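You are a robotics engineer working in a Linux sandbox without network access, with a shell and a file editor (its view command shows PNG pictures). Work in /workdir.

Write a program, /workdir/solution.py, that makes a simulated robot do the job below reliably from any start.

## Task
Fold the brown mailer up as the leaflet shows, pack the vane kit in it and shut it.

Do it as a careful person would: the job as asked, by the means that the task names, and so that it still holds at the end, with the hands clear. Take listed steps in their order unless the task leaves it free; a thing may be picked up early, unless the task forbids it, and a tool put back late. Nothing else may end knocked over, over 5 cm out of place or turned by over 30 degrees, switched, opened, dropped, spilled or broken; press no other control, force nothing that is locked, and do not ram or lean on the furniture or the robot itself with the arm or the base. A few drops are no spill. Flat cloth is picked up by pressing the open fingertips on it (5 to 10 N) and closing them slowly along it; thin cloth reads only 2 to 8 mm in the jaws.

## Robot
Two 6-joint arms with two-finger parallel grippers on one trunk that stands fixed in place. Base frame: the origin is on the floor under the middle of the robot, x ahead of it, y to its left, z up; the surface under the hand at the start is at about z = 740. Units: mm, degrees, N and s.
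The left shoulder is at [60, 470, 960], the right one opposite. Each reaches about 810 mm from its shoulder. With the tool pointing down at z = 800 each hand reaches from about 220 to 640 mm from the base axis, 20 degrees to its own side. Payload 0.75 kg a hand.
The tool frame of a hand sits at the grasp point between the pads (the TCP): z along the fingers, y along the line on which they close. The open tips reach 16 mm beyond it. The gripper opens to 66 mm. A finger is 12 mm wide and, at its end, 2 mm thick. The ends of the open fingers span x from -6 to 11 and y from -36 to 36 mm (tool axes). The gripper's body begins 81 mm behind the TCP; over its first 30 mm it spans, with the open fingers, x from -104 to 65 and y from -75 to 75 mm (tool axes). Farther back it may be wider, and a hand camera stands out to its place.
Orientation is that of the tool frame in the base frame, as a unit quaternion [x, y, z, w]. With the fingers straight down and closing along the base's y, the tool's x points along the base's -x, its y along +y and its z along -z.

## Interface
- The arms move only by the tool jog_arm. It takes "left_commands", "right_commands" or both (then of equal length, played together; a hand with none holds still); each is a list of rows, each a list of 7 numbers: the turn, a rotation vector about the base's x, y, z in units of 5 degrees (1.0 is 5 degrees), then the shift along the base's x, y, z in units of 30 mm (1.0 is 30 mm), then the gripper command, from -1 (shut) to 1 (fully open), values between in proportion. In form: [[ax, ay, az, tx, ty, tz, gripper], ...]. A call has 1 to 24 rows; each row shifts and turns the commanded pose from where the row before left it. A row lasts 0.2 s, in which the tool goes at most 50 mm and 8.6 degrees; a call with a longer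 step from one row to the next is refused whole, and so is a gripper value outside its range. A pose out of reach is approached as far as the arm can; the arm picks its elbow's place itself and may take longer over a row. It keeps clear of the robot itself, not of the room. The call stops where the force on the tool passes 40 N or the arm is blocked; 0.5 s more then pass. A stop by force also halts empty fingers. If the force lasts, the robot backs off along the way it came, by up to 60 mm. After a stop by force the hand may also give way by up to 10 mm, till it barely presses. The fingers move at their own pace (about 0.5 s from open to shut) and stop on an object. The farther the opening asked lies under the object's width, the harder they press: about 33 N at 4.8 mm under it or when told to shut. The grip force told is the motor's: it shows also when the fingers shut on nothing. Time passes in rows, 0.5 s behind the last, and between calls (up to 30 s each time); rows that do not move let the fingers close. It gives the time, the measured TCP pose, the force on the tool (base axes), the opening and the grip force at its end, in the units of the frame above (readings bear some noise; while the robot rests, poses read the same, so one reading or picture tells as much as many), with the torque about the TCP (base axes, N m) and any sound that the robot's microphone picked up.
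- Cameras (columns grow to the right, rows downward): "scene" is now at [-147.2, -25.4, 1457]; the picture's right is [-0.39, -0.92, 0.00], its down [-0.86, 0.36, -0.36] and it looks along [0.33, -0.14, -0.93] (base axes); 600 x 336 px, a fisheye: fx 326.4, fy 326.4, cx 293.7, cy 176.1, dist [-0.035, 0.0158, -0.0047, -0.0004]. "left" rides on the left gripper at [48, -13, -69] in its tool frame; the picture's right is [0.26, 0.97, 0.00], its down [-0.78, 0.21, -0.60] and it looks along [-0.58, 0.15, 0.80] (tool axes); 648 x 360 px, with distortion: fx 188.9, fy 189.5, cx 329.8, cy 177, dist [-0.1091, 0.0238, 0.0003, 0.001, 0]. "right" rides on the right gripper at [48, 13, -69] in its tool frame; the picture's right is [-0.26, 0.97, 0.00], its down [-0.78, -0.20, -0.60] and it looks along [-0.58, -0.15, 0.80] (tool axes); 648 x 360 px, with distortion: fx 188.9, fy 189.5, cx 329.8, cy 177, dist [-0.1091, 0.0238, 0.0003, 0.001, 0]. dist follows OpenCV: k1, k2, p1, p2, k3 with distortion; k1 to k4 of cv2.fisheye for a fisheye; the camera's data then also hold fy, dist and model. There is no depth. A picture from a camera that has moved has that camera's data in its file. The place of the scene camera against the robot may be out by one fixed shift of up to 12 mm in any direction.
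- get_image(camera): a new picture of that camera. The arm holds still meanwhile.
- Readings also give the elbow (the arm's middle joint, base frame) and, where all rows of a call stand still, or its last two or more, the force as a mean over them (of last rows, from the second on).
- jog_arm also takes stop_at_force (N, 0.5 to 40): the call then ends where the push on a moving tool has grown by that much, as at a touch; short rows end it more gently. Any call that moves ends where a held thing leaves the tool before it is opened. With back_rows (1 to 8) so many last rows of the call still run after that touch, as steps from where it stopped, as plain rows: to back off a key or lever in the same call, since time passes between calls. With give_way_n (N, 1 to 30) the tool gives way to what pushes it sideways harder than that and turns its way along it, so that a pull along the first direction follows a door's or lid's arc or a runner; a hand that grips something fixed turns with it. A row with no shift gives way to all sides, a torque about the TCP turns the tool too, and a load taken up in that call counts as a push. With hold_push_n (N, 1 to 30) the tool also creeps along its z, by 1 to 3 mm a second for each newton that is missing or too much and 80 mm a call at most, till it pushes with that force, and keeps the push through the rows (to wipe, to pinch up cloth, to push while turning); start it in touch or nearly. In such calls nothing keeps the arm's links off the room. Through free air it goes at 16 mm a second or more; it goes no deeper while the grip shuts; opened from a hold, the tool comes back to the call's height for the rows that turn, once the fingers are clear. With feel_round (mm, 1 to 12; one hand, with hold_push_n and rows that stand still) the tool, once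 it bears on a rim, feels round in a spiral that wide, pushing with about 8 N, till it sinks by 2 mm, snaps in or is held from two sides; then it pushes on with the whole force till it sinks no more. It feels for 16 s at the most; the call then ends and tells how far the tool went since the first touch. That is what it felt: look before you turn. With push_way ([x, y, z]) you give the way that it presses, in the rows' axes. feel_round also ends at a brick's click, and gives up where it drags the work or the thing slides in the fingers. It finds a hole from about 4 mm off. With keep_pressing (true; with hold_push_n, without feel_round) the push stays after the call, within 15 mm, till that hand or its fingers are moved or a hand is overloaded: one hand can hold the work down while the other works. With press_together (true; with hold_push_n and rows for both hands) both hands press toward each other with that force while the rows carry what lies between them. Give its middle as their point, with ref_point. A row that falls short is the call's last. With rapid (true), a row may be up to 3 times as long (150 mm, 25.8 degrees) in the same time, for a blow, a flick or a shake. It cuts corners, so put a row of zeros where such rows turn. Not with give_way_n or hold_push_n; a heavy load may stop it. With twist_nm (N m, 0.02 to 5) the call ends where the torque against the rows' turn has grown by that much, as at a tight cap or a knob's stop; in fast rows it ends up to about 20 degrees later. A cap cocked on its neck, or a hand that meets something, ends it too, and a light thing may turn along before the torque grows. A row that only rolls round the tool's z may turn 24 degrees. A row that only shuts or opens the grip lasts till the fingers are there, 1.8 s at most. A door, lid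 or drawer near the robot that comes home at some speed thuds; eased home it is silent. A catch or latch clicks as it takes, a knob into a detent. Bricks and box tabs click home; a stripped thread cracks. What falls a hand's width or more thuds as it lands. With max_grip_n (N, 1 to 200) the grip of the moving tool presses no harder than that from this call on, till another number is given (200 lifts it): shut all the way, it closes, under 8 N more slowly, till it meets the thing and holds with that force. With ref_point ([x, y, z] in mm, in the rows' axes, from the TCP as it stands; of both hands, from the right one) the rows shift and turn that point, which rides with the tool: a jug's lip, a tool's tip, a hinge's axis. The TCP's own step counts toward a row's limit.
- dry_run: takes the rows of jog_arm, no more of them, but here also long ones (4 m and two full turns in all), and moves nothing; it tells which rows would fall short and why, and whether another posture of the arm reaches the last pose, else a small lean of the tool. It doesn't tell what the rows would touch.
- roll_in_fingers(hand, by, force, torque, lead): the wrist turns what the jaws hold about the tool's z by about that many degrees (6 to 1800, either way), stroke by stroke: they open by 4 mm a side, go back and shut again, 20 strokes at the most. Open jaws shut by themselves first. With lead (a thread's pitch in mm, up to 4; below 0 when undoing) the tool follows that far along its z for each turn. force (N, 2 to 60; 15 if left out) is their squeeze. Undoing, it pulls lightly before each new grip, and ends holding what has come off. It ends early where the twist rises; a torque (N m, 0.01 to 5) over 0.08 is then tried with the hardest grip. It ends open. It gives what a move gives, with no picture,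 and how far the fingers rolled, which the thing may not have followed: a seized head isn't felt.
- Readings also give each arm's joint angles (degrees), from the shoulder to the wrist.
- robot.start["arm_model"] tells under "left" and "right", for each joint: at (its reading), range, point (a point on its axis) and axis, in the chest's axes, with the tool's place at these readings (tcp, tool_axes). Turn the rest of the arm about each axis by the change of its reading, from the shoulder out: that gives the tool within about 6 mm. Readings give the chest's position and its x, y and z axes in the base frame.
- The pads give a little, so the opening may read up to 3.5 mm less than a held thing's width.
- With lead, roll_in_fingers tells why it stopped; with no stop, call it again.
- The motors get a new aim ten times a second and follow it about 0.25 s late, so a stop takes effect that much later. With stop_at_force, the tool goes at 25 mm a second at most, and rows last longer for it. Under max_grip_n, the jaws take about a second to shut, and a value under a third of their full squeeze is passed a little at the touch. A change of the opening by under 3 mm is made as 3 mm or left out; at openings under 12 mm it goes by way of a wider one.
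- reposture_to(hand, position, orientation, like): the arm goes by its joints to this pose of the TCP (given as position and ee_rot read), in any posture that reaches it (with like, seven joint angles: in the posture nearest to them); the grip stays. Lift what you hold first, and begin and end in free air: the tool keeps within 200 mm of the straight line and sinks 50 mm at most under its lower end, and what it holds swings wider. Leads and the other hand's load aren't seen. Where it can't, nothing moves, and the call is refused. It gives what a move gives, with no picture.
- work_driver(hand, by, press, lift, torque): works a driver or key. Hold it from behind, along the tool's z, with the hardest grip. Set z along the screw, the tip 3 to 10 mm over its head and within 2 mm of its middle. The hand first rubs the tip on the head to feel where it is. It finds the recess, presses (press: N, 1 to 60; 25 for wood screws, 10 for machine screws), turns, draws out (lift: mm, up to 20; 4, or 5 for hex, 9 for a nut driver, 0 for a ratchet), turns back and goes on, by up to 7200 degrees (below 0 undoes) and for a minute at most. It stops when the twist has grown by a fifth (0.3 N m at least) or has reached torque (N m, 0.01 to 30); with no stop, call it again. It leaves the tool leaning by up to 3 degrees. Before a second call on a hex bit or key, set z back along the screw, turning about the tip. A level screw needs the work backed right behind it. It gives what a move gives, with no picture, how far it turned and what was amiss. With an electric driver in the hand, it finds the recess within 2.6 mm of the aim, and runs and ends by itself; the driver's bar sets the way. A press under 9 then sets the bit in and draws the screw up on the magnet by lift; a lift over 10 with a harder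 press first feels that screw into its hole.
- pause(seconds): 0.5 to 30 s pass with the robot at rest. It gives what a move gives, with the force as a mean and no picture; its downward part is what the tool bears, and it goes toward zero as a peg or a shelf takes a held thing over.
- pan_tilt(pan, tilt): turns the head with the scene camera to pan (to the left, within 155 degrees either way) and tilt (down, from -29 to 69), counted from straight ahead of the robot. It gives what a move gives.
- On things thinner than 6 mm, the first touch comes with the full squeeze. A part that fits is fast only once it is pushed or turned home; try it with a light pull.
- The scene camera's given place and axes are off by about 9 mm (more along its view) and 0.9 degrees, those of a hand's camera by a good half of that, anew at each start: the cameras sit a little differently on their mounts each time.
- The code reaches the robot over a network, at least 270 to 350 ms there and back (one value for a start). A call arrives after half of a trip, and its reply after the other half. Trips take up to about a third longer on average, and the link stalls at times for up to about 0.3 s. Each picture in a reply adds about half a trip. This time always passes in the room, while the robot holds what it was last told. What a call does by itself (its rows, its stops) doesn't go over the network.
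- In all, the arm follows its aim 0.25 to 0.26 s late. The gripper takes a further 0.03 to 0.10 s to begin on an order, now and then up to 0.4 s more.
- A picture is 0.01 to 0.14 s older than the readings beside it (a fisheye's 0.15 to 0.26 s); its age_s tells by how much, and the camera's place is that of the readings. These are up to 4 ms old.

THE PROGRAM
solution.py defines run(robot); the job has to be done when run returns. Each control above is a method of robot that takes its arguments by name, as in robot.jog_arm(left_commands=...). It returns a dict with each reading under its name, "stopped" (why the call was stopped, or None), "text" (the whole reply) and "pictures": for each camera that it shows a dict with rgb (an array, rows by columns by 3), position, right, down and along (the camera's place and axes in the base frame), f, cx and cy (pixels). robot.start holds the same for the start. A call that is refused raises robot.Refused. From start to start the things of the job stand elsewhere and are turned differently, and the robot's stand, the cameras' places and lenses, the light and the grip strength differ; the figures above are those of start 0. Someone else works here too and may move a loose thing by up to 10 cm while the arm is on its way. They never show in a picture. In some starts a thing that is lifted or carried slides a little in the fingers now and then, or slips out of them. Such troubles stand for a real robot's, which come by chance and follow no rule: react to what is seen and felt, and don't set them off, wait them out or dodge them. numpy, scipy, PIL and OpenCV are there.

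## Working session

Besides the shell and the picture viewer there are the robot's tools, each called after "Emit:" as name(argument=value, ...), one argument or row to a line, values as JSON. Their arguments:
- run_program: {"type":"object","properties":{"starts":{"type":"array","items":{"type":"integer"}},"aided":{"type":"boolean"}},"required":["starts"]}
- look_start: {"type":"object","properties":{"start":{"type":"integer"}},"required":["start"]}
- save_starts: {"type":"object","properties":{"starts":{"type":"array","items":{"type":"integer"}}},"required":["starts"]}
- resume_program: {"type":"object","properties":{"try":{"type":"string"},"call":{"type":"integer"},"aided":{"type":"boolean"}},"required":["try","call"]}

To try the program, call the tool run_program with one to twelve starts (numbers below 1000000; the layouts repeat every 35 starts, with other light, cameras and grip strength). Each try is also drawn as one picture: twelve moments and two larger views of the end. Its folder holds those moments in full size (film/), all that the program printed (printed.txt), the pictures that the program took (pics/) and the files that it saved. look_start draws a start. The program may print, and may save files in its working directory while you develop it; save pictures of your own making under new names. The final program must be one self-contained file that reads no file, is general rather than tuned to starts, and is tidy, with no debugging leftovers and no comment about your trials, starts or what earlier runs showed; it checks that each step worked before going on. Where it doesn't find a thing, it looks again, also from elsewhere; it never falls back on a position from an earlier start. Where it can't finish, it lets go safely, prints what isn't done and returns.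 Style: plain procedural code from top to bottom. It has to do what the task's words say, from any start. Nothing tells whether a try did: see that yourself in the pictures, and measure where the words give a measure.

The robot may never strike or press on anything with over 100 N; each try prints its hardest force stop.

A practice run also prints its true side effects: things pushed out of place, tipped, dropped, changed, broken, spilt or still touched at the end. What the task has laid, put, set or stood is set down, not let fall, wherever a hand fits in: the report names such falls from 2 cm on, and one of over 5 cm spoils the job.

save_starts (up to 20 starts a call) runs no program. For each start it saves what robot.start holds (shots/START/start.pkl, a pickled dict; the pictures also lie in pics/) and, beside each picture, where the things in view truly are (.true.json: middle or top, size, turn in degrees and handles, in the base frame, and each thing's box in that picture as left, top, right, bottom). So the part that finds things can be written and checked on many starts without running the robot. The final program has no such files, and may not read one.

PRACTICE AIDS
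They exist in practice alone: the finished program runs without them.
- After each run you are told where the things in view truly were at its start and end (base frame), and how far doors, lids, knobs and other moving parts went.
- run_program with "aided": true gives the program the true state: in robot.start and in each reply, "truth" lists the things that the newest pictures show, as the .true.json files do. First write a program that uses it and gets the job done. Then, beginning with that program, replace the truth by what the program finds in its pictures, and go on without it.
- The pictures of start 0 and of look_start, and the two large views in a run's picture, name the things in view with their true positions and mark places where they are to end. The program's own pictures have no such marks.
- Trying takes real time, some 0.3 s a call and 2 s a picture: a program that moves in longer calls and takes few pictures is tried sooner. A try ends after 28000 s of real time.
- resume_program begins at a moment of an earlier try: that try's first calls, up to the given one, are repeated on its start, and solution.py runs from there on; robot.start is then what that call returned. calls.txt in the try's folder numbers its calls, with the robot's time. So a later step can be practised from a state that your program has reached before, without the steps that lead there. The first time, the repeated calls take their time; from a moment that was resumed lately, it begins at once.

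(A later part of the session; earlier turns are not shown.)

View /workdir/v/m.png

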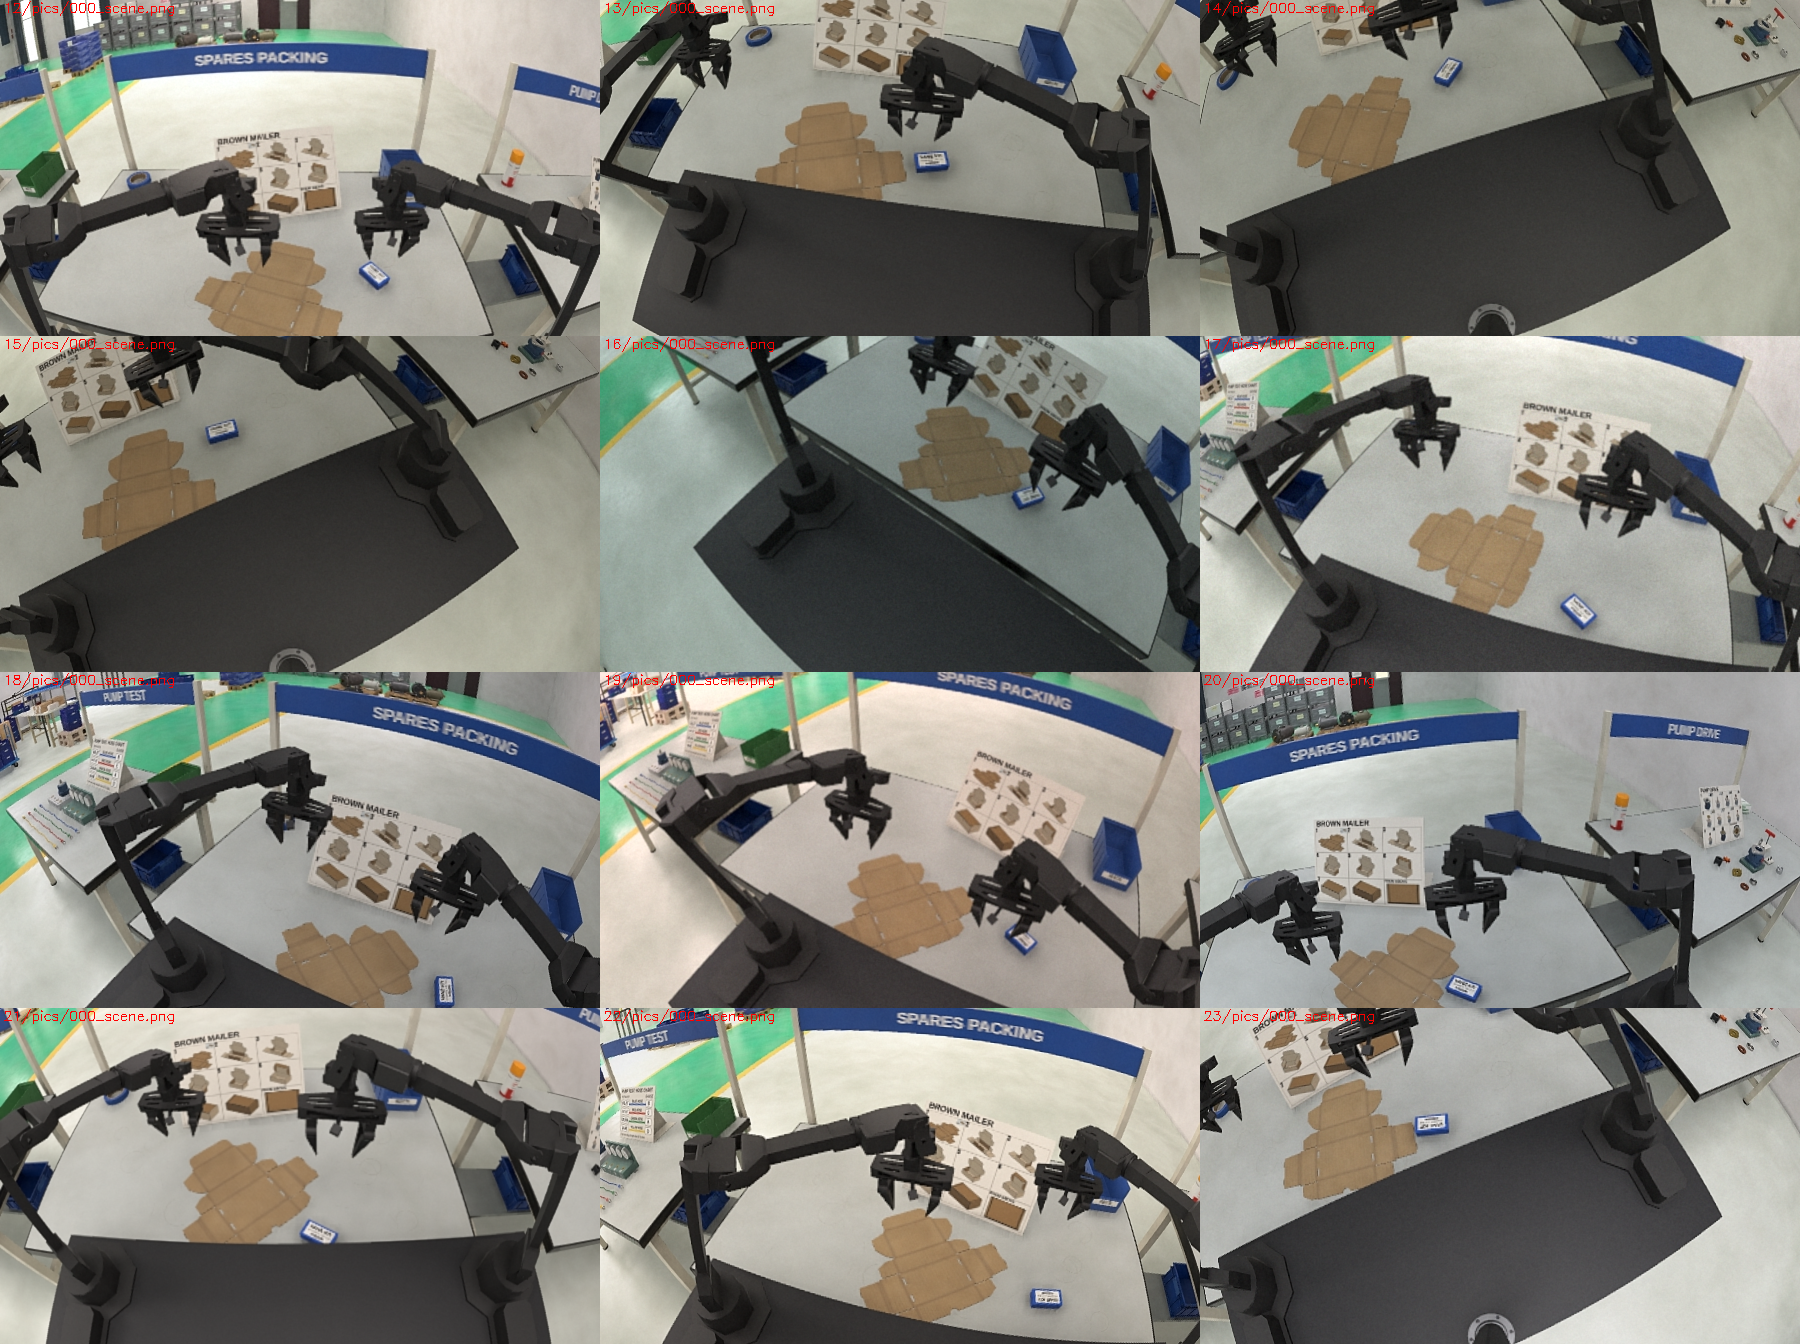

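```bash
cd /workdir; python3 - <<'E'
import json,pickle,numpy as np,collections
acc=collections.defaultdict(lambda:collections.defaultdict(list))
for s in range(35):
    T={}
    for c in ['scene','left','right']:
        for t in json.load(open(f'shots/{s}/pics/000_{c}.true.json'))['things']: T[t['name']]=t
    m=T['brown mailer']; 
    # refine yaw
    a=np.radians(m['yaw']); 
    if 'brown mailer left inner wall' in T and 'brown mailer right inner wall' in T:
        d=np.array(T['brown mailer right inner wall']['centre'])-np.array(T['brown mailer left inner wall']['centre']); a=np.arctan2(d[1],d[0])
    R=np.array([[np.cos(a),-np.sin(a),0],[np.sin(a),np.cos(a),0],[0,0,1]])
    c=np.array(m['centre']); c[2]=740
    if 'leaflet' in T: print(T['leaflet'])
    for n,t in T.items():
        if not n.startswith('brown'): continue
        for k in ['centre','pivot','top']:
            if k in t: acc[n][k].append(R.T@(np.array(t[k])-c))
        if 'handles' in t: acc[n]['handle'].append(R.T@(np.array(t['handles'][0])-c))
        if 'axis' in t: acc[n]['axis'].append(R.T@np.array(t['axis'])); acc[n]['so'].append(t['shut_open']); acc[n]['now'].append([t['now']])
for n in sorted(acc):
    print(n, len(acc[n]['centre']),{k:np.round(np.mean(v,0),1).tolist() for k,v in acc[n].items() if len(v)})
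E
```

```text
{'name': 'leaflet', 'centre': [668.0, 204.0, 873.0], 'size': [420.0, 193.0, 265.0], 'yaw': -79.0, 'tilt': 0, 'foot_top_z': [740.0, 1005.0], 'box': [376, 179, 578, 333]}
brown mailer 35 {'centre': [0.0, 0.0, 1.0]}
brown mailer back wall 34 {'centre': [-0.1, 79.1, 1.0], 'pivot': [-0.0, 52.4, 1.0], 'axis': [1.0, 0.0, 0.0], 'so': [90.0, 0.0], 'now': [0.0]}
brown mailer front wall 28 {'centre': [0.1, -78.8, 1.0], 'pivot': [-0.0, -52.6, 1.0], 'axis': [-1.0, -0.0, 0.0], 'so': [90.0, 0.0], 'now': [0.0]}
brown mailer inside 0 {'top': [-0.1, 4.0, 3.0]}
brown mailer left back ear 33 {'centre': [-107.8, 77.5, 1.0], 'pivot': [-84.9, 79.7, 1.0], 'handle': [-125.5, 73.6, 1.0], 'axis': [-0.0, 1.0, 0.0], 'so': [90.0, 0.0], 'now': [0.0]}
brown mailer left front ear 28 {'centre': [-107.7, -77.8, 1.0], 'pivot': [-84.9, -80.0, 1.0], 'handle': [-125.3, -73.9, 1.0], 'axis': [-0.0, 1.0, 0.0], 'so': [90.0, 0.0], 'now': [0.0]}
brown mailer left inner wall 29 {'centre': [-174.1, -0.0, 1.0], 'pivot': [-148.1, -0.1, 1.0], 'handle': [-192.5, -0.2, 1.0], 'axis': [-0.0, 1.0, 0.0], 'so': [90.0, 0.0], 'now': [0.0]}
brown mailer left lid wing 27 {'centre': [-96.2, 157.2, 1.0], 'pivot': [-77.2, 154.8, 1.0], 'handle': [-113.1, 168.2, 1.0], 'axis': [-0.0, 1.0, 0.0], 'so': [90.0, 0.0], 'now': [0.0]}
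brown mailer left outer wall 35 {'centre': [-115.0, -0.1, 1.0], 'pivot': [-88.3, -0.1, 1.0], 'axis': [-0.0, 1.0, 0.0], 'so': [90.0, 0.0], 'now': [0.0]}
brown mailer left wall top 31 {'centre': [-144.8, -0.1, 1.0], 'pivot': [-141.3, -0.1, 1.0], 'axis': [-0.0, 1.0, 0.0], 'so': [90.0, 0.0], 'now': [0.0]}
brown mailer lid 26 {'centre': [-0.3, 156.5, 1.0], 'pivot': [-0.2, 105.4, 1.0], 'axis': [1.0, 0.0, 0.0], 'so': [90.0, 0.0], 'now': [0.0]}
brown mailer right back ear 28 {'centre': [107.6, 77.7, 1.0], 'pivot': [84.7, 79.8, 1.0], 'handle': [125.2, 73.8, 1.0], 'axis': [0.0, -1.0, 0.0], 'so': [90.0, 0.0], 'now': [0.0]}
brown mailer right front ear 30 {'centre': [107.8, -77.6, 1.0], 'pivot': [84.9, -79.6, 1.0], 'handle': [125.4, -73.7, 1.0], 'axis': [0.0, -1.0, 0.0], 'so': [90.0, 0.0], 'now': [0.0]}
brown mailer right inner wall 28 {'centre': [174.2, 0.1, 1.0], 'pivot': [148.2, 0.1, 1.0], 'handle': [192.4, 0.2, 1.0], 'axis': [0.0, -1.0, 0.0], 'so': [90.0, 0.0], 'now': [0.0]}
brown mailer right lid wing 20 {'centre': [96.0, 157.4, 1.0], 'pivot': [76.9, 154.9, 1.0], 'handle': [112.9, 168.4, 1.0], 'axis': [0.0, -1.0, 0.0], 'so': [90.0, 0.0], 'now': [0.0]}
brown mailer right outer wall 33 {'centre': [115.0, 0.1, 1.0], 'pivot': [88.3, 0.1, 1.0], 'axis': [0.0, -1.0, 0.0], 'so': [90.0, 0.0], 'now': [0.0]}
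brown mailer right wall top 30 {'centre': [145.0, 0.1, 1.0], 'pivot': [141.3, 0.1, 1.0], 'axis': [0.0, -1.0, 0.0], 'so': [90.0, 0.0], 'now': [0.0]}
brown mailer tuck flap 13 {'centre': [-0.5, 230.1, 1.0], 'pivot': [-0.4, 207.0, 1.0], 'handle': [-0.3, 245.3, 1.0], 'axis': [1.0, 0.0, 0.0], 'so': [90.0, 0.0], 'now': [0.0]}
```

```bash
cd /workdir; cat > solution.py <<'E'
import numpy as np, cv2, pickle
from scipy.spatial.transform import Rotation as Ro
def run(robot):
    last=robot.start
    cmd={h:[np.array(last[h+'_position'],float),Ro.from_quat(last[h+'_ee_rot']).as_matrix()] for h in ('left','right')}
    def mv(h,p,R,g=1,hold=2):
        p0,R0=cmd[h]
        dp=np.array(p,float)-p0; rv=Ro.from_matrix(R@R0.T).as_rotvec(degrees=True)
        n=int(max(1,np.ceil(np.linalg.norm(dp)/30),np.ceil(np.linalg.norm(rv)/7)))
        rows=[[*(rv/n/5),*(dp/n/30),g]]*n+[[0,0,0,0,0,0,g]]*hold
        rows=[[float(x) for x in r] for r in rows]
        for i in range(0,len(rows),24):
            r=robot.jog_arm(**{h+'_commands':rows[i:i+24]})
        cmd[h]=[np.array(p,float),R]
        print(h,'cmd',np.round(p,1),'got',r[h+'_position'],'rot err',np.round(Ro.from_matrix(Ro.from_quat(r[h+'_ee_rot']).as_matrix()@R.T).as_rotvec(degrees=True),1),r[h+'_ft_force'],r['stopped'],r['time_s'],list(r['pictures']))
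        return r
    D=np.diag([-1.,1,-1])
    def ry(a): return Ro.from_euler('y',a,degrees=True).as_matrix()
    def rz(a): return Ro.from_euler('z',a,degrees=True).as_matrix()
    r=mv('right',[300,-300,1000],D)
    print(r['text'])
    print(last['truth'] if 'truth' in last else None)
    for p,a in [([450,200,950],-40),([520,300,950],-40),([540,200,950],-40),([540,100,950],-40),([500,280,860],-40),([510,200,860],-40),([520,110,860],-40)]:
        r=mv('left',p,rz(0)@ry(a)@D)
        r=robot.get_image(camera='left')
    print(r['text'])
    for p,a in [([350,100,1000],20),([300,100,900],20),([400,100,900],20),([300,200,850],20),([300,0,850],20)]:
        r=mv('left',p,rz(0)@ry(a)@D)
        r=robot.get_image(camera='left')
    r=robot.pan_tilt(pan=0,tilt=55)
    print(r['text'])
    r=robot.get_image(camera='scene')
    for i in range(4):
        r=mv('left',cmd['left'][0],cmd['left'][1],hold=0)
    rows=[[0,0,0,0,0,1,1]]*3
    print(robot.dry_run(left_commands=rows)['text'])
E
```

```text
(no output)
```

Emit:
run_program(
  starts=[25],
  aided=true,
)

```text
start 25: the program ran to its end; ended at 44 s after 32 calls; force stops 0; side effects: none; picture: runs/004_start25/film.png
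truly, at the start (base frame, mm): brown mailer middle [255.0, 95.0, 741.0], turned -95.0 degrees; vane kit middle [405.0, -100.0, 753.0], turned 75.0 degrees; brown mailer inside top [259.0, 95.0, 743.0], turned -95.0 degrees; brown mailer left lid wing middle [420.0, 177.0, 741.0], turned to 0.0 degrees (shut 90.0, open 0.0); brown mailer left back ear middle [341.0, 196.0, 741.0], turned to 0.0 degrees (shut 90.0, open 0.0); leaflet middle [668.0, 204.0, 873.0], turned -79.0 degrees; brown mailer lid middle [411.0, 82.0, 741.0], turned to -0.0 degrees (shut 90.0, open 0.0); brown mailer tuck flap middle [484.0, 75.0, 741.0], turned to -0.0 degrees (shut 90.0, open 0.0); brown mailer left wall top middle [267.0, 239.0, 741.0], turned to 0.0 degrees (shut 90.0, open 0.0); brown mailer back wall middle [334.0, 88.0, 741.0], turned to -0.0 degrees (shut 90.0, open 0.0); brown mailer left inner wall middle [270.0, 268.0, 741.0], turned to 0.0 degrees (shut 90.0, open 0.0); brown mailer right back ear middle [323.0, -19.0, 741.0], turned to 0.0 degrees (shut 90.0, open 0.0); brown mailer left outer wall middle [265.0, 209.0, 741.0], turned to -0.0 degrees (shut 90.0, open 0.0); brown mailer right lid wing middle [404.0, -14.0, 741.0], turned to 0.0 degrees (shut 90.0, open 0.0); brown mailer right inner wall middle [240.0, -79.0, 741.0], turned to 0.0 degrees (shut 90.0, open 0.0); brown mailer right wall top middle [243.0, -49.0, 741.0], turned to 0.0 degrees (shut 90.0, open 0.0)
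truly, at the end (base frame, mm): brown mailer middle [255.0, 95.0, 741.0], turned -95.0 degrees; vane kit middle [405.0, -100.0, 753.0], turned 75.0 degrees; brown mailer inside top [259.0, 95.0, 743.0], turned -95.0 degrees; brown mailer right back ear middle [323.0, -19.0, 741.0], turned to 0.0 degrees (shut 90.0, open 0.0); brown mailer right outer wall middle [245.0, -20.0, 741.0], turned to -0.0 degrees (shut 90.0, open 0.0); brown mailer right wall top middle [243.0, -49.0, 741.0], turned to 0.0 degrees (shut 90.0, open 0.0); brown mailer back wall middle [334.0, 88.0, 741.0], turned to -0.0 degrees (shut 90.0, open 0.0); brown mailer right lid wing middle [404.0, -14.0, 741.0], turned to 0.0 degrees (shut 90.0, open 0.0); brown mailer right inner wall middle [240.0, -79.0, 741.0], turned to 0.0 degrees (shut 90.0, open 0.0); brown mailer lid middle [411.0, 82.0, 741.0], turned to -0.0 degrees (shut 90.0, open 0.0); brown mailer right front ear middle [168.0, -6.0, 741.0], turned to -0.0 degrees (shut 90.0, open 0.0); brown mailer front wall middle [177.0, 102.0, 741.0], turned to 0.0 degrees (shut 90.0, open 0.0); brown mailer tuck flap middle [484.0, 75.0, 741.0], turned to -0.0 degrees (shut 90.0, open 0.0); brown mailer left back ear middle [341.0, 196.0, 741.0], turned to 0.0 degrees (shut 90.0, open 0.0); brown mailer left lid wing middle [420.0, 177.0, 741.0], turned to 0.0 degrees (shut 90.0, open 0.0); brown mailer left outer wall middle [265.0, 209.0, 741.0], turned to -0.0 degrees (shut 90.0, open 0.0)
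truly, parts that move: brown mailer left lid wing turns from 90 (shut) to 0 (open) degrees: 0 at the start, 0 to 0 on the way, 0 at the end; brown mailer left back ear turns from 90 (shut) to 0 (open) degrees: 0 at the start, 0 to 0 on the way, 0 at the end; brown mailer lid turns from 90 (shut) to 0 (open) degrees: -0 at the start, -0 to -0 on the way, -0 at the end; brown mailer tuck flap turns from 90 (shut) to 0 (open) degrees: -0 at the start, -0 to -0 on the way, -0 at the end; brown mailer left wall top turns from 90 (shut) to 0 (open) degrees: 0 at the start, 0 to 0 on the way, 0 at the end; brown mailer back wall turns from 90 (shut) to 0 (open) degrees: -0 at the start, -0 to -0 on the way, -0 at the end; brown mailer left inner wall turns from 90 (shut) to 0 (open) degrees: 0 at the start, 0 to 0 on the way, 0 at the end; brown mailer right back ear turns from 90 (shut) to 0 (open) degrees: 0 at the start, 0 to 0 on the way, 0 at the end
'pivot': [243.0, -46.0, 741.0], 'now': 0.0, 'shut_open': [90.0, 0.0]}]
left cmd [450 200 950] got [450.1, 201.5, 941.9] rot err [ 1.2  0.7 -0.2] [4.1, -3.8, -0.9] None 5.2 []
left cmd [520 300 950] got [517.5, 300.3, 941.6] rot err [ 0.5  1.  -0.4] [1.9, -1.3, -0.8] None 8.0 []
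left cmd [540 200 950] got [540.3, 203.6, 950.4] rot err [ 0.1 -0.2 -0.7] [-3.3, 4.0, 0.1] None 10.5 []
left cmd [540 100 950] got [537.6, 103.4, 950.2] rot err [ 0.3 -0.1 -0.6] [-3.3, 5.4, -0.3] None 13.1 []
left cmd [500 280 860] got [495.7, 279.6, 849.2] rot err [ 0.8  1.  -0.6] [3.5, -3.3, -2.2] None 16.3 []
left cmd [510 200 860] got [508.2, 202.8, 861.7] rot err [-0.2 -0.2 -0.4] [-3.9, 3.1, 0.6] None 18.7 []
left cmd [520 110 860] got [516.9, 113.5, 859.5] rot err [ 0.  -0.2 -0.4] [-3.1, 4.1, 0.2] None 21.3 []
taken
left cmd [ 350  100 1000] got [350.6, 101.5, 1001.8] rot err [ 0.1 -0.7 -0.4] [-5.1, 6.3, -1.1] None 24.9 []
left cmd [300 100 900] got [300.1, 104.3, 887.1] rot err [1.6 0.5 0.4] [4.1, -5.2, -1.4] None 27.5 []
left cmd [400 100 900] got [397.8, 100.5, 901.1] rot err [ 0.  -0.3  0.2] [-6.6, 6.3, -1.0] None 30.2 []
left cmd [300 200 850] got [298.0, 201.6, 843.9] rot err [1.2 0.7 0.1] [3.4, -4.2, -1.5] None 32.9 []
left cmd [300   0 850] got [301.9, 1.2, 850.8] rot err [ 0.1 -0.7  0.1] [-4.3, 5.8, 0.4] None 36.1 []
time_s: 38.2
left_position: [301.8, 1.0, 850.8]
left_ee_rot: [-0.001, 0.986, 0.001, -0.168]
left_ft_force: [-3.1, 3.8, 0.6]
left_torque: [-0.06, -0.07, 0.04]
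left_gripper_width: 65.9
left_gripper_force: 0.0
left_joint angles: [56.7, 50.4, 0.0, 52.4, 16.1, 88.3, 54.8]
left_elbow: [207.9, 244.9, 1105.1]
right_position: [302.1, -300.6, 1003.4]
right_ee_rot: [-0.002, 1.0, 0.002, -0.004]
right_ft_force: [1.5, 1.1, -1.2]
right_torque: [0.0, 0.04, -0.03]
right_gripper_width: 65.9
right_gripper_force: 0.1
right_joint angles: [34.7, -10.7, 0.0, 112.8, 0.5, 78.2, 34.4]
right_elbow: [62.1, -467.9, 1266.0]
chest position: [-0.1, 0.1, 959.9]
chest axes: [[1.0, 0.0, 0.0], [0.0, 1.0, 0.0], [0.0, 0.0, 1.0]]
head pan, tilt: [-0.1, 55.1]
left cmd [300.   0. 850.] got [301.8, 0.8, 850.7] rot err [ 0.1 -0.7  0.1] [-2.8, 4.8, -0.5] None 39.9 []
left cmd [300.   0. 850.] got [301.7, 0.7, 850.7] rot err [ 0.2 -0.7  0.1] [-2.4, 4.3, 0.7] None 41.0 []
left cmd [300.   0. 850.] got [301.8, 0.3, 850.4] rot err [ 0.2 -0.7  0.1] [-1.8, 4.6, 0.1] None 42.0 []
left cmd [300.   0. 850.] got [301.8, 0.3, 850.3] rot err [ 0.2 -0.7  0.1] [-1.7, 4.7, 0.6] None 43.0 []
every row is in reach
```

```bash
cd /workdir; ls runs/004_start25 runs/004_start25/*/; cat runs/004_start25/calls.txt | head; head -c 1500 runs/004_start25/printed.txt; cd runs/004_start25/pics; python3 - <<'E'
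import cv2,glob,numpy as np
fs=sorted(glob.glob('*left.png'))
print(fs)
ims=[cv2.imread(f)[::-1,::-1] for f in fs[-12:]]
M=np.vstack([np.hstack(ims[i:i+3]) for i in range(0,12,3)])
cv2.imwrite('/workdir/v/m.png',M)
E
```

```text
runs/004_start25:
calls.txt
film
film.png
pics
printed.txt
solution.py

runs/004_start25/film/:
00_0s.png
01_5s.png
02_11s.png
03_11s.png
04_16s.png
05_21s.png
06_27s.png
07_33s.png
08_38s.png
09_38s.png
10_39s.png
11_44s.png

runs/004_start25/pics/:
000_left.json
000_left.png
000_right.json
000_right.png
000_scene.json
000_scene.png
004_left.json
004_left.png
006_left.json
006_left.png
009_left.json
009_left.png
011_left.json
011_left.png
014_left.json
014_left.png
016_left.json
016_left.png
019_left.json
019_left.png
021_left.json
021_left.png
024_left.json
024_left.png
026_left.json
026_left.png
029_left.json
029_left.png
031_left.json
031_left.png
034_scene.json
034_scene.png
1 2.8 s jog_arm
2 5.2 s jog_arm
3 5.5 s get_image
4 8.0 s jog_arm
5 8.3 s get_image
6 10.5 s jog_arm
7 10.9 s get_image
8 13.1 s jog_arm
9 13.4 s get_image
10 16.3 s jog_arm
right cmd [ 300 -300 1000] got [302.6, -299.5, 1002.1] rot err [-0.1  0.8  0.3] [2.9, 2.2, 1.8] None 2.8 []
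time_s: 2.8
left_position: [434.9, 225.5, 977.3]
left_ee_rot: [0.002, 1.0, 0.005, -0.004]
left_ft_force: [2.0, -0.2, 1.0]
left_mean force: [1.86, -1.02, 1.07]
left_torque: [0.07, 0.13, 0.01]
left_gripper_width: 65.9
left_gripper_force: 0.2
left_joint angles: [33.2, 19.0, 0.0, 80.1, -0.1, 81.7, 33.0]
left_elbow: [189.0, 386.0, 1224.0]
right_position: [302.6, -299.5, 1002.1]
right_ee_rot: [-0.003, 1.0, -0.001, -0.007]
right_ft_force: [2.9, 2.2, 1.8]
right_mean force: [3.51, 2.7, 1.1]
right_torque: [-0.09, 0.06, 0.01]
right_gripper_width: 65.9
right_gripper_force: 0.1
right_joint angles: [34.8, -10.1, 0.0, 112.4, 0.4, 78.5, 34.4]
right_elbow: [65.0, -466.8, 1266.0]
right joints allow a turn about the tool's z of: [140.0, -210.0]
chest position: [-0.1, 0.1, 959.9]
chest axes: [[1.0, 0.0, 0.0], [0.0, 1.0, 0.0], [0.0, 0.0, 1.0]]
head pan, tilt: [-22.1, 48.8]
[{'name': 'brown mailer', 'centre': [255.0, 95.0, 741.0], 'size': [176.0, 105.0, 3.0], 'yaw': -95.0, 'tilt': 0, 'foot_top_z': [740.0, 743.0]}, {'name': 'vane kit', 'centre': [405.0, -100.0, 753.0], 'size': [86.0, 48.0, 26.0], 'yaw': 75.0, 'tilt': 0, 'foot_top_z': [740.0, 766.0]}, {'name': 'brown mailer inside', 'top': [259.0, 95.0, 743.0], 'size': [132.0, 78.0], 'yaw': -95.0}, {'name': 'brown mailer left lid wing', 'centre': [420.0, 177.0, 741.0], 'handles': [[432.0, 193.0, 741.0]], 'moves': 'turns', 'axis': [1.0, -0.08, ['000_left.png', '004_left.png', '006_left.png', '009_left.png', '011_left.png', '014_left.png', '016_left.png', '019_left.png', '021_left.png', '024_left.png', '026_left.png', '029_left.png', '031_left.png']
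```

View /workdir/v/m.png

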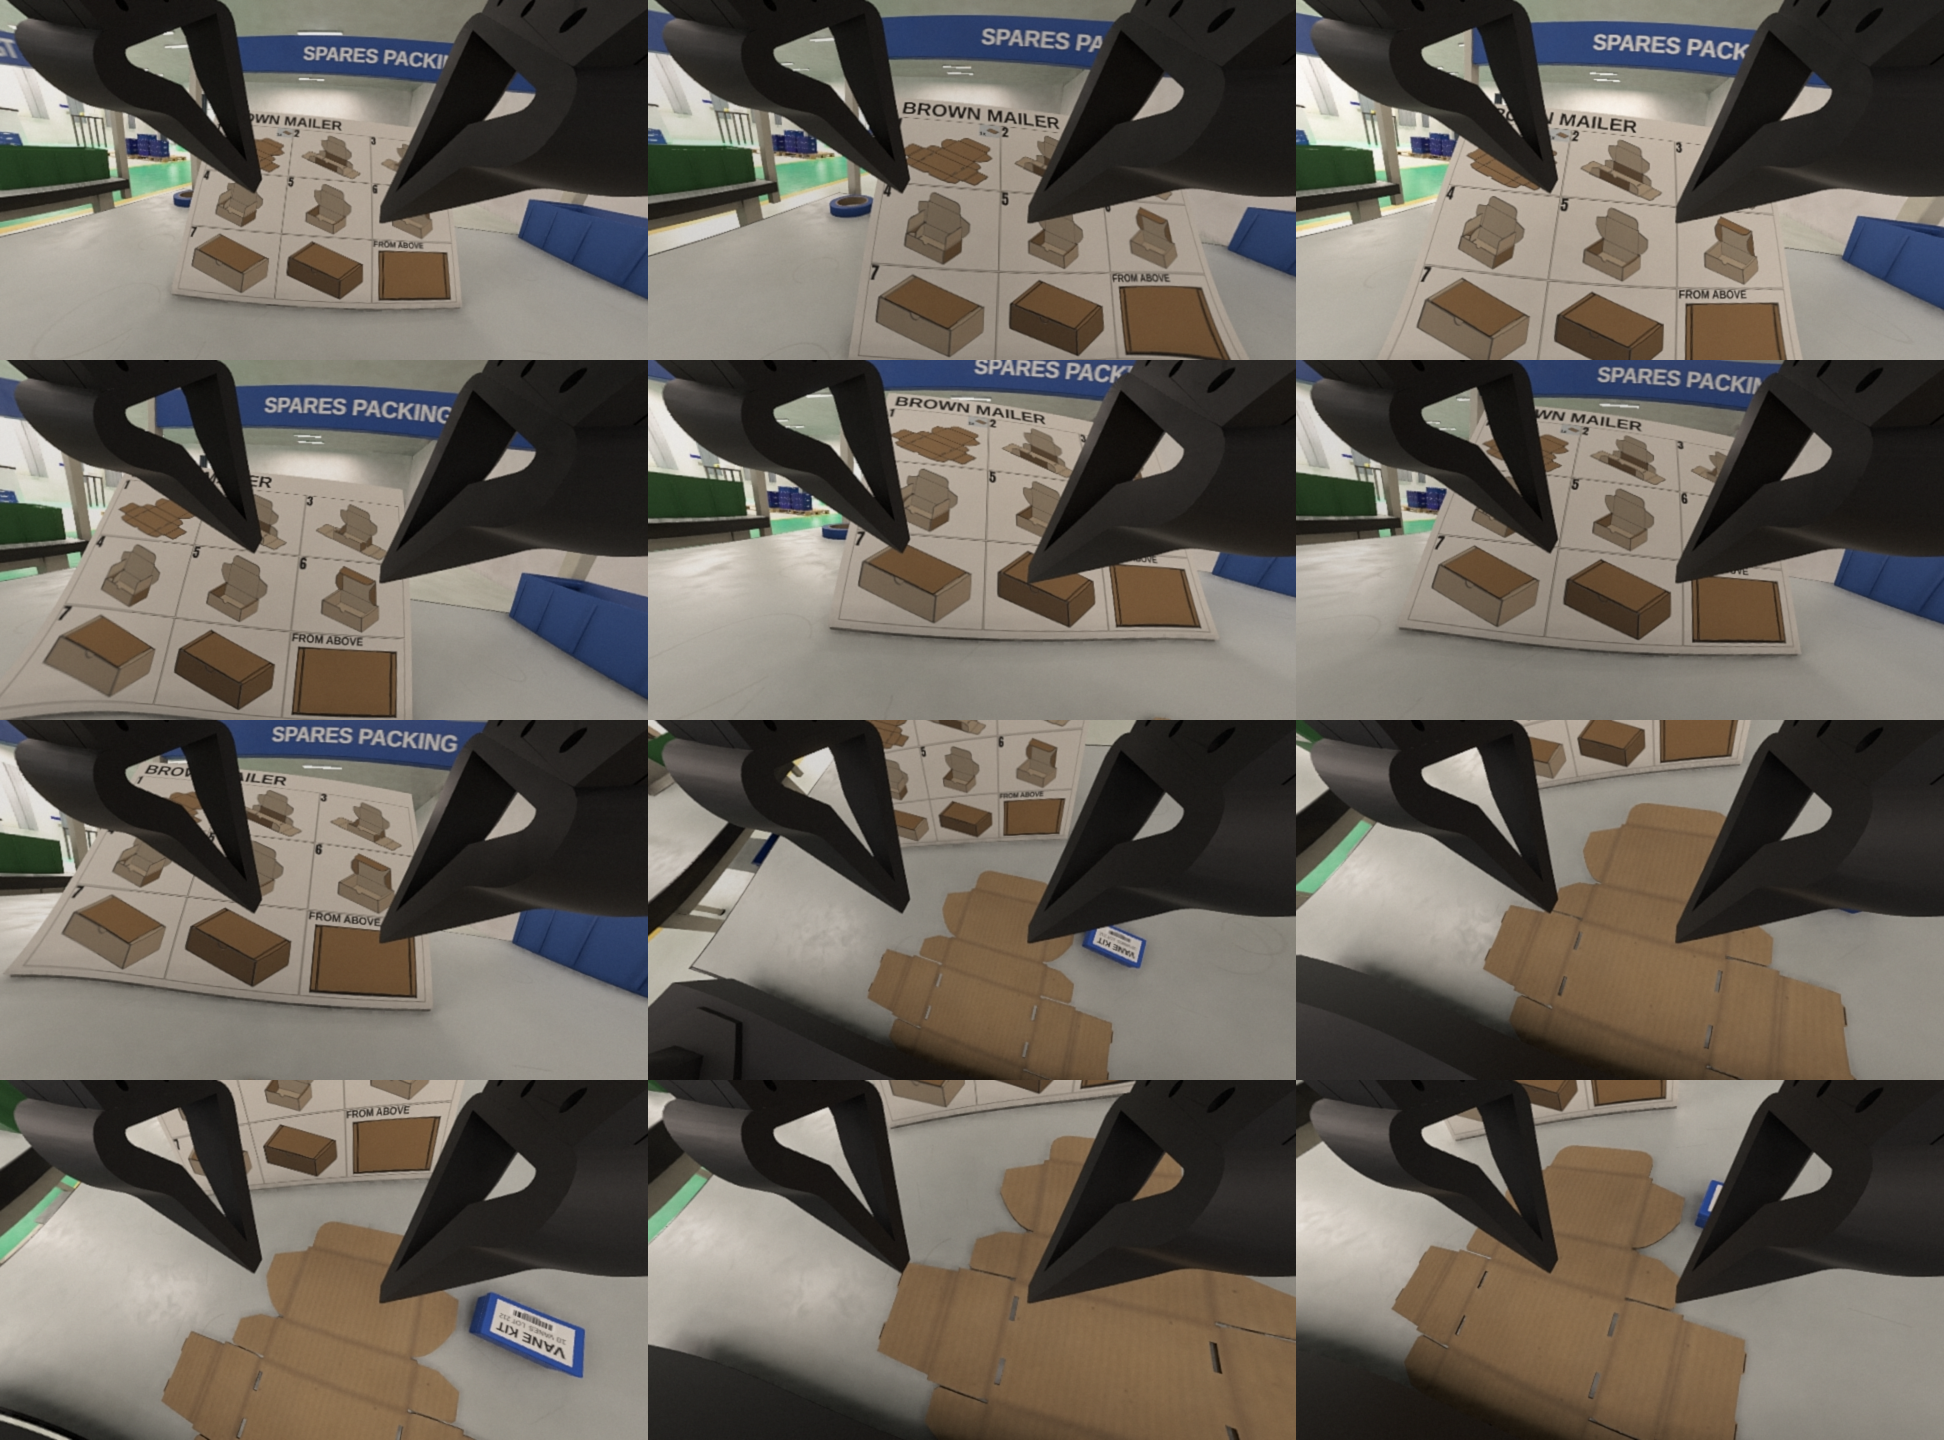

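```bash
cd /workdir/runs/004_start25/pics; python3 - <<'E'
import cv2,glob,numpy as np
a=cv2.imread('009_left.png')[::-1,::-1][110:300,160:500]
b=cv2.imread('011_left.png')[::-1,::-1][110:300,80:420]
c=cv2.imread('006_left.png')[::-1,::-1][100:290,220:560]
M=np.vstack([a,b,c])
M=cv2.resize(M,None,fx=3,fy=3,interpolation=cv2.INTER_CUBIC)
cv2.imwrite('/workdir/v/m.png',cv2.convertScaleAbs(M,alpha=1.5))
E
```

```text
(no output)
```

View /workdir/v/m.png

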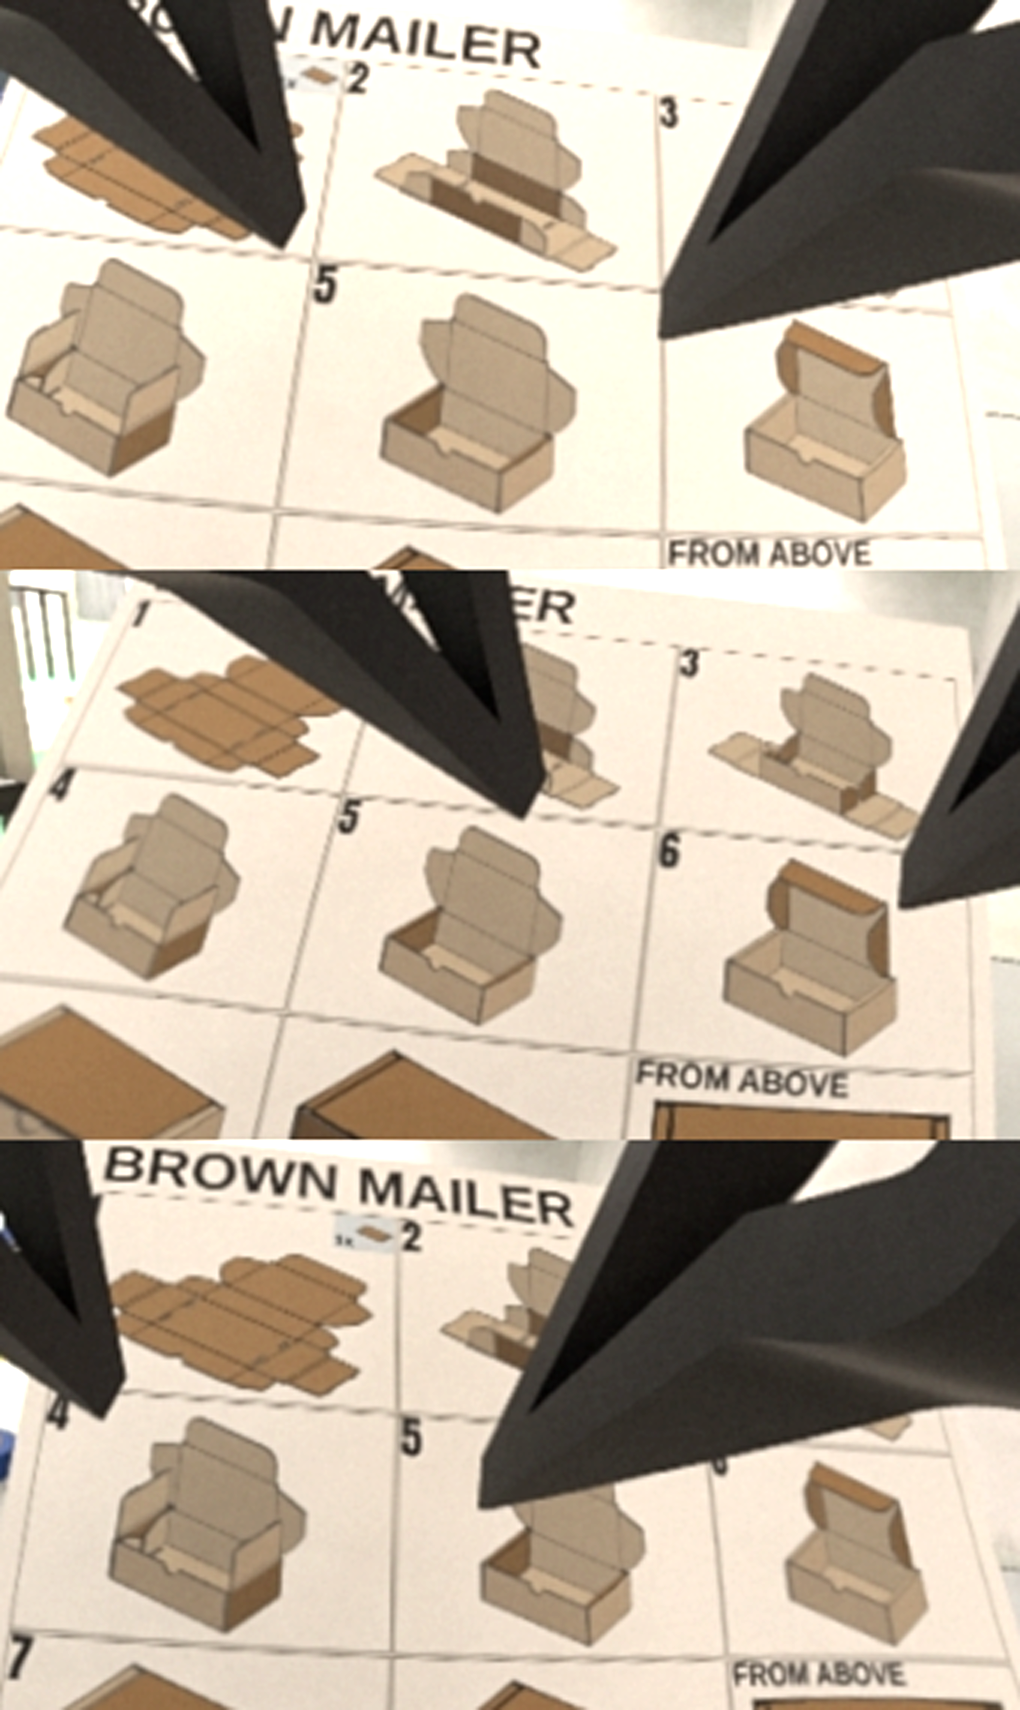

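View /workdir/runs/004_start25/film.png

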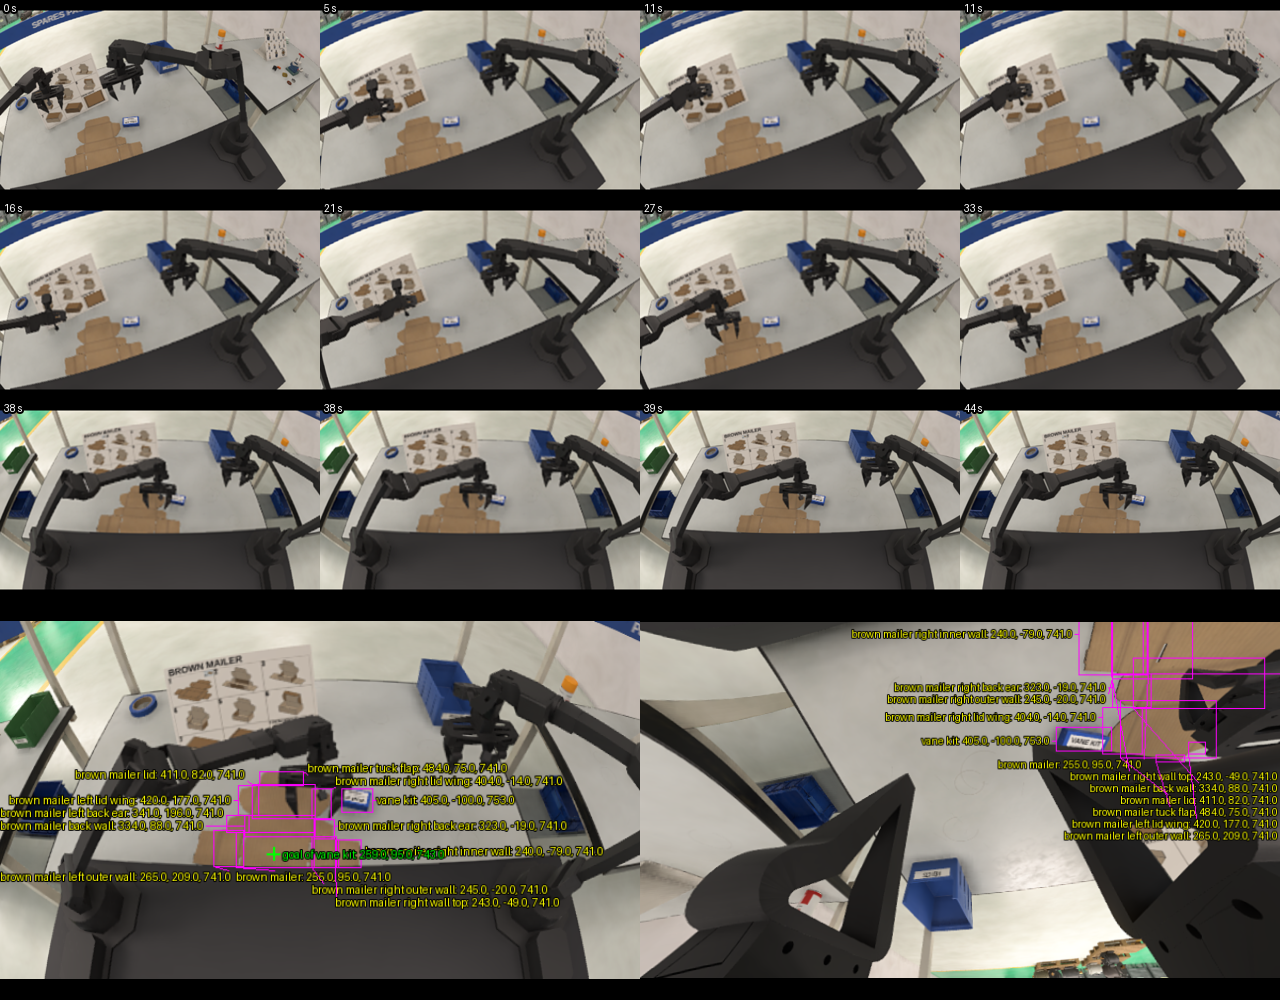

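```bash
cd /workdir; pip list 2>/dev/null | head -30; which gcc g++ cc clang; cat > kin.py <<'E'
import numpy as np, cv2
from scipy.spatial.transform import Rotation as Ro
SIDE={'left':1.0,'right':-1.0}
DOWN=np.diag([-1.,1,-1])
def rx(a):
    c,s=np.cos(np.radians(a)),np.sin(np.radians(a)); return np.array([[1,0,0],[0,c,-s],[0,s,c]])
def ry(a):
    c,s=np.cos(np.radians(a)),np.sin(np.radians(a)); return np.array([[c,0,s],[0,1,0],[-s,0,c]])
def rz(a):
    c,s=np.cos(np.radians(a)),np.sin(np.radians(a)); return np.array([[c,-s,0],[s,c,0],[0,0,1]])
def rotvec(R): return Ro.from_matrix(R).as_rotvec(degrees=True)
def rotmat(v): return Ro.from_rotvec(v,degrees=True).as_matrix()
TOOL=np.array([[0,0,1.],[0,1,0],[-1,0,0]])
UP,OFF,FORE,HAND=300.,59.55,300.,199.8
def fk(h,q,full=False):
    """q: waist(azimuth), shoulder, elbow, roll, pitch, twist (own convention)"""
    sh=np.array([60,470*SIDE[h],960.])
    R=rz(q[0])@ry(q[1]); el=sh+R@[OFF,0,UP]
    R=R@ry(q[2]-90); wr=el+R@[FORE,0,0]
    R=R@rx(q[3])@ry(q[4]); p=wr+R@[HAND,0,0]
    R=R@rx(q[5])@TOOL
    return (p,R,el,wr) if full else (p,R)
def ik(h,p,R,flip=False):
    sh=np.array([60,470*SIDE[h],960.])
    w=np.asarray(p)-HAND*R[:,2]-sh
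    az=np.degrees(np.arctan2(w[1],w[0])); r=np.hypot(w[0],w[1]); d=np.hypot(r,w[2]); L=np.hypot(UP,OFF); o=np.degrees(np.arctan2(OFF,UP))
    a=np.degrees(np.arccos(np.clip((L*L+d*d-FORE*FORE)/(2*L*d),-1,1))); b=np.degrees(np.arccos(np.clip((L*L+FORE*FORE-d*d)/(2*L*FORE),-1,1)))
    q1=90-np.degrees(np.arctan2(w[2],r))-a-o; q2=180-b+o
    M=(rz(az)@ry(q1+q2-90)).T@R@TOOL.T
    q4=np.degrees(np.arccos(np.clip(M[0,0],-1,1)))
    if flip: q4=-q4
    s=np.sign(q4) or 1
    q3=np.degrees(np.arctan2(s*M[1,0],-s*M[2,0])); q5=np.degrees(np.arctan2(s*M[0,1],s*M[0,2]))
    return np.array([az,q1,q2,q3,q4,q5])
E
python3 - <<'E'
import pickle
from kin import *
np.set_printoptions(precision=2,suppress=True)
for s in (0,1,3):
  d=pickle.load(open(f'shots/{s}/start.pkl','rb'))
  for h in SIDE:
    p=np.array(d[h+'_position']);R=Ro.from_quat(d[h+'_ee_rot']).as_matrix()
    q=ik(h,p,R); print(q,d['arm_model'][h]['at'],fk(h,q)[0]-p, fk(h,q,1)[2]-d[h+'_elbow'])
print(ik('left',[301.8, 1.0, 850.8],Ro.from_quat([-0.001, 0.986, 0.001, -0.168]).as_matrix()),[56.7, 50.4, 0.0, 52.4, 16.1, 88.3, 54.8])
E
```

```text
[-33.81   6.96  86.69   0.06  87.08 -33.7 ] [33.75, 6.99, 0.0, 86.64, 0.02, 87.15, 33.64] [-0.  0.  0.] [ 0.33 -0.12 -0.53]
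[63.2  32.76 50.59 -0.   97.42 63.09] [63.15, 32.79, 0.0, 50.59, 0.07, 97.46, 62.99] [ 0. -0.  0.] [-0.14 -0.39 -0.05]
[-41.5   11.4   88.     0.04  81.24 -41.39] [41.47, 11.43, 0.01, 87.99, -0.01, 81.33, 41.29] [-0.  0. -0.] [-0.06 -0.08  0.31]
[52.68 20.44 66.2  -0.14 94.11 52.67] [52.65, 20.52, 0.0, 66.06, -0.01, 94.24, 52.58] [-0. -0.  0.] [-0.95 -0.38  0.2 ]
[-63.53  34.4   60.89  -0.05  85.38 -63.41] [63.53, 34.44, 0.0, 60.82, 0.11, 85.46, 63.37] [-0. -0.  0.] [-0.56  0.31 -0.09]
[ 24.78  -5.74 104.32  -0.07  81.83  24.68] [24.77, -5.65, 0.0, 104.25, -0.01, 81.92, 24.6] [-0.  0.  0.] [-0.43  0.27  0.55]
[-56.73  50.29  52.53 -16.03  88.23 -54.79] [56.7, 50.4, 0.0, 52.4, 16.1, 88.3, 54.8]which: no gcc in (/usr/local/sbin:/usr/local/bin:/usr/sbin:/usr/bin:/sbin:/bin)
which: no g++ in (/usr/local/sbin:/usr/local/bin:/usr/sbin:/usr/bin:/sbin:/bin)
which: no cc in (/usr/local/sbin:/usr/local/bin:/usr/sbin:/usr/bin:/sbin:/bin)
which: no clang in (/usr/local/sbin:/usr/local/bin:/usr/sbin:/usr/bin:/sbin:/bin)
```

```bash
cd /workdir; cat > dev.py <<'E'
import pickle, time
class Log:
    """wraps the robot, records calls"""
    def __init__(s,robot):
        s.r=robot; s.start=robot.start; s.Refused=robot.Refused; s.log=[('start',{},s.strip(robot.start))]; s.tag=''
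    def strip(s,r):
        d={k:v for k,v in r.items() if k!='pictures'}
        d['pictures']={c:{k:(v if k!='rgb' else cv2.imencode('.png',v[:,:,::-1])[1]) for k,v in p.items()} for c,p in r.get('pictures',{}).items()}
        return d
    def __getattr__(s,n):
        def f(**k):
            r=getattr(s.r,n)(**k); d=s.strip(r); d['tag']=s.tag; d['cmd']={h:(CMD[h][0].copy(),CMD[h][1].copy()) for h in CMD}; s.log.append((n,k,d)); return r
        return f
    def save(s): pickle.dump(s.log,open('log.pkl','wb'))
CMD={}
GRIP={}
def meas(r,h): return np.array(r[h+'_position'],float),Ro.from_quat(r[h+'_ee_rot']).as_matrix()
def init(robot):
    for h in SIDE: CMD[h]=meas(robot.start,h); GRIP[h]=1.0
def mv(robot,h,p,R=None,g=None,hold=1,step=35,**kw):
    p0,R0=CMD[h]
    if R is None: R=R0
    if g is not None: GRIP[h]=g
    dp=np.array(p,float)-p0; rv=rotvec(R@R0.T)
    n=int(max(1,np.ceil(np.linalg.norm(dp)/step),np.ceil(np.linalg.norm(rv)/8)))
    rows=[[*(rv/n/5),*(dp/n/30),GRIP[h]]]*n+[[0,0,0,0,0,0,GRIP[h]]]*hold
    rows=[[float(x) for x in r] for r in rows]
    CMD[h]=(np.array(p,float),R)
    for i in range(0,len(rows),24):
        r=robot.jog_arm(**{h+'_commands':rows[i:i+24]},**kw)
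        if r['stopped']: print('STOP',r['stopped'])
    return r
def run(robot):
    robot=Log(robot)
    try: main(robot)
    finally: robot.save()
E
cat > e1.py <<'E'
def main(robot):
    init(robot)
    T={t['name']:t for t in robot.start['truth']}
    c=np.array(T['brown mailer']['centre']); yaw=T['brown mailer']['yaw']+90
    Y=rz(yaw)
    mv(robot,'right',[300,-350,1000],DOWN)
    robot.tag='blank'
    for off,a,tilt in [([0,0,200],0,20),([60,0,200],0,20),([150,0,130],0,20),([0,120,110],0,20),([0,-120,110],0,20),([-40,0,110],0,20),([0,0,200],-90,20),([0,0,200],-90,-10),([0,0,150],-90,-30),([0,0,200],-45,0),([-30,0,200],0,-10)]:
        mv(robot,'left',c+Y@off,Y@rz(a)@ry(tilt)@DOWN,hold=2)
        robot.get_image(camera='left')
    robot.tag='servo'
    p=np.array([350,200,850.]); R=DOWN
    mv(robot,'left',p+[0,0,40],R)
    for d in [[0,0,0]]*2+[[0,0,3*i] for i in range(1,8)]+[[0,0,3*i] for i in range(6,-3,-1)]+[[2*i,0,-6] for i in range(1,6)]+[[2*i,0,-6] for i in range(4,-4,-1)]:
        mv(robot,'left',p+d,R,hold=0)
    robot.pause(seconds=5); robot.pause(seconds=5)
    robot.tag='grip'
    mv(robot,'left',[330,130,1000],rz(-90)@ry(-70)@DOWN)
    for g,a in [(1,0),(1,90),(-1,90),(-1,0)]:
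        mv(robot,'right',[330,-10,900],rz(a)@DOWN,g=g,hold=3)
        robot.get_image(camera='left')
    mv(robot,'left',[330,130,1000],g=-1,p2=None) if 0 else mv(robot,'left',[330,130,1000],g=-1,hold=4)
    robot.get_image(camera='left');robot.get_image(camera='right');robot.get_image(camera='scene')
E
cat kin.py dev.py e1.py > solution.py
```

```text
(no output)
```

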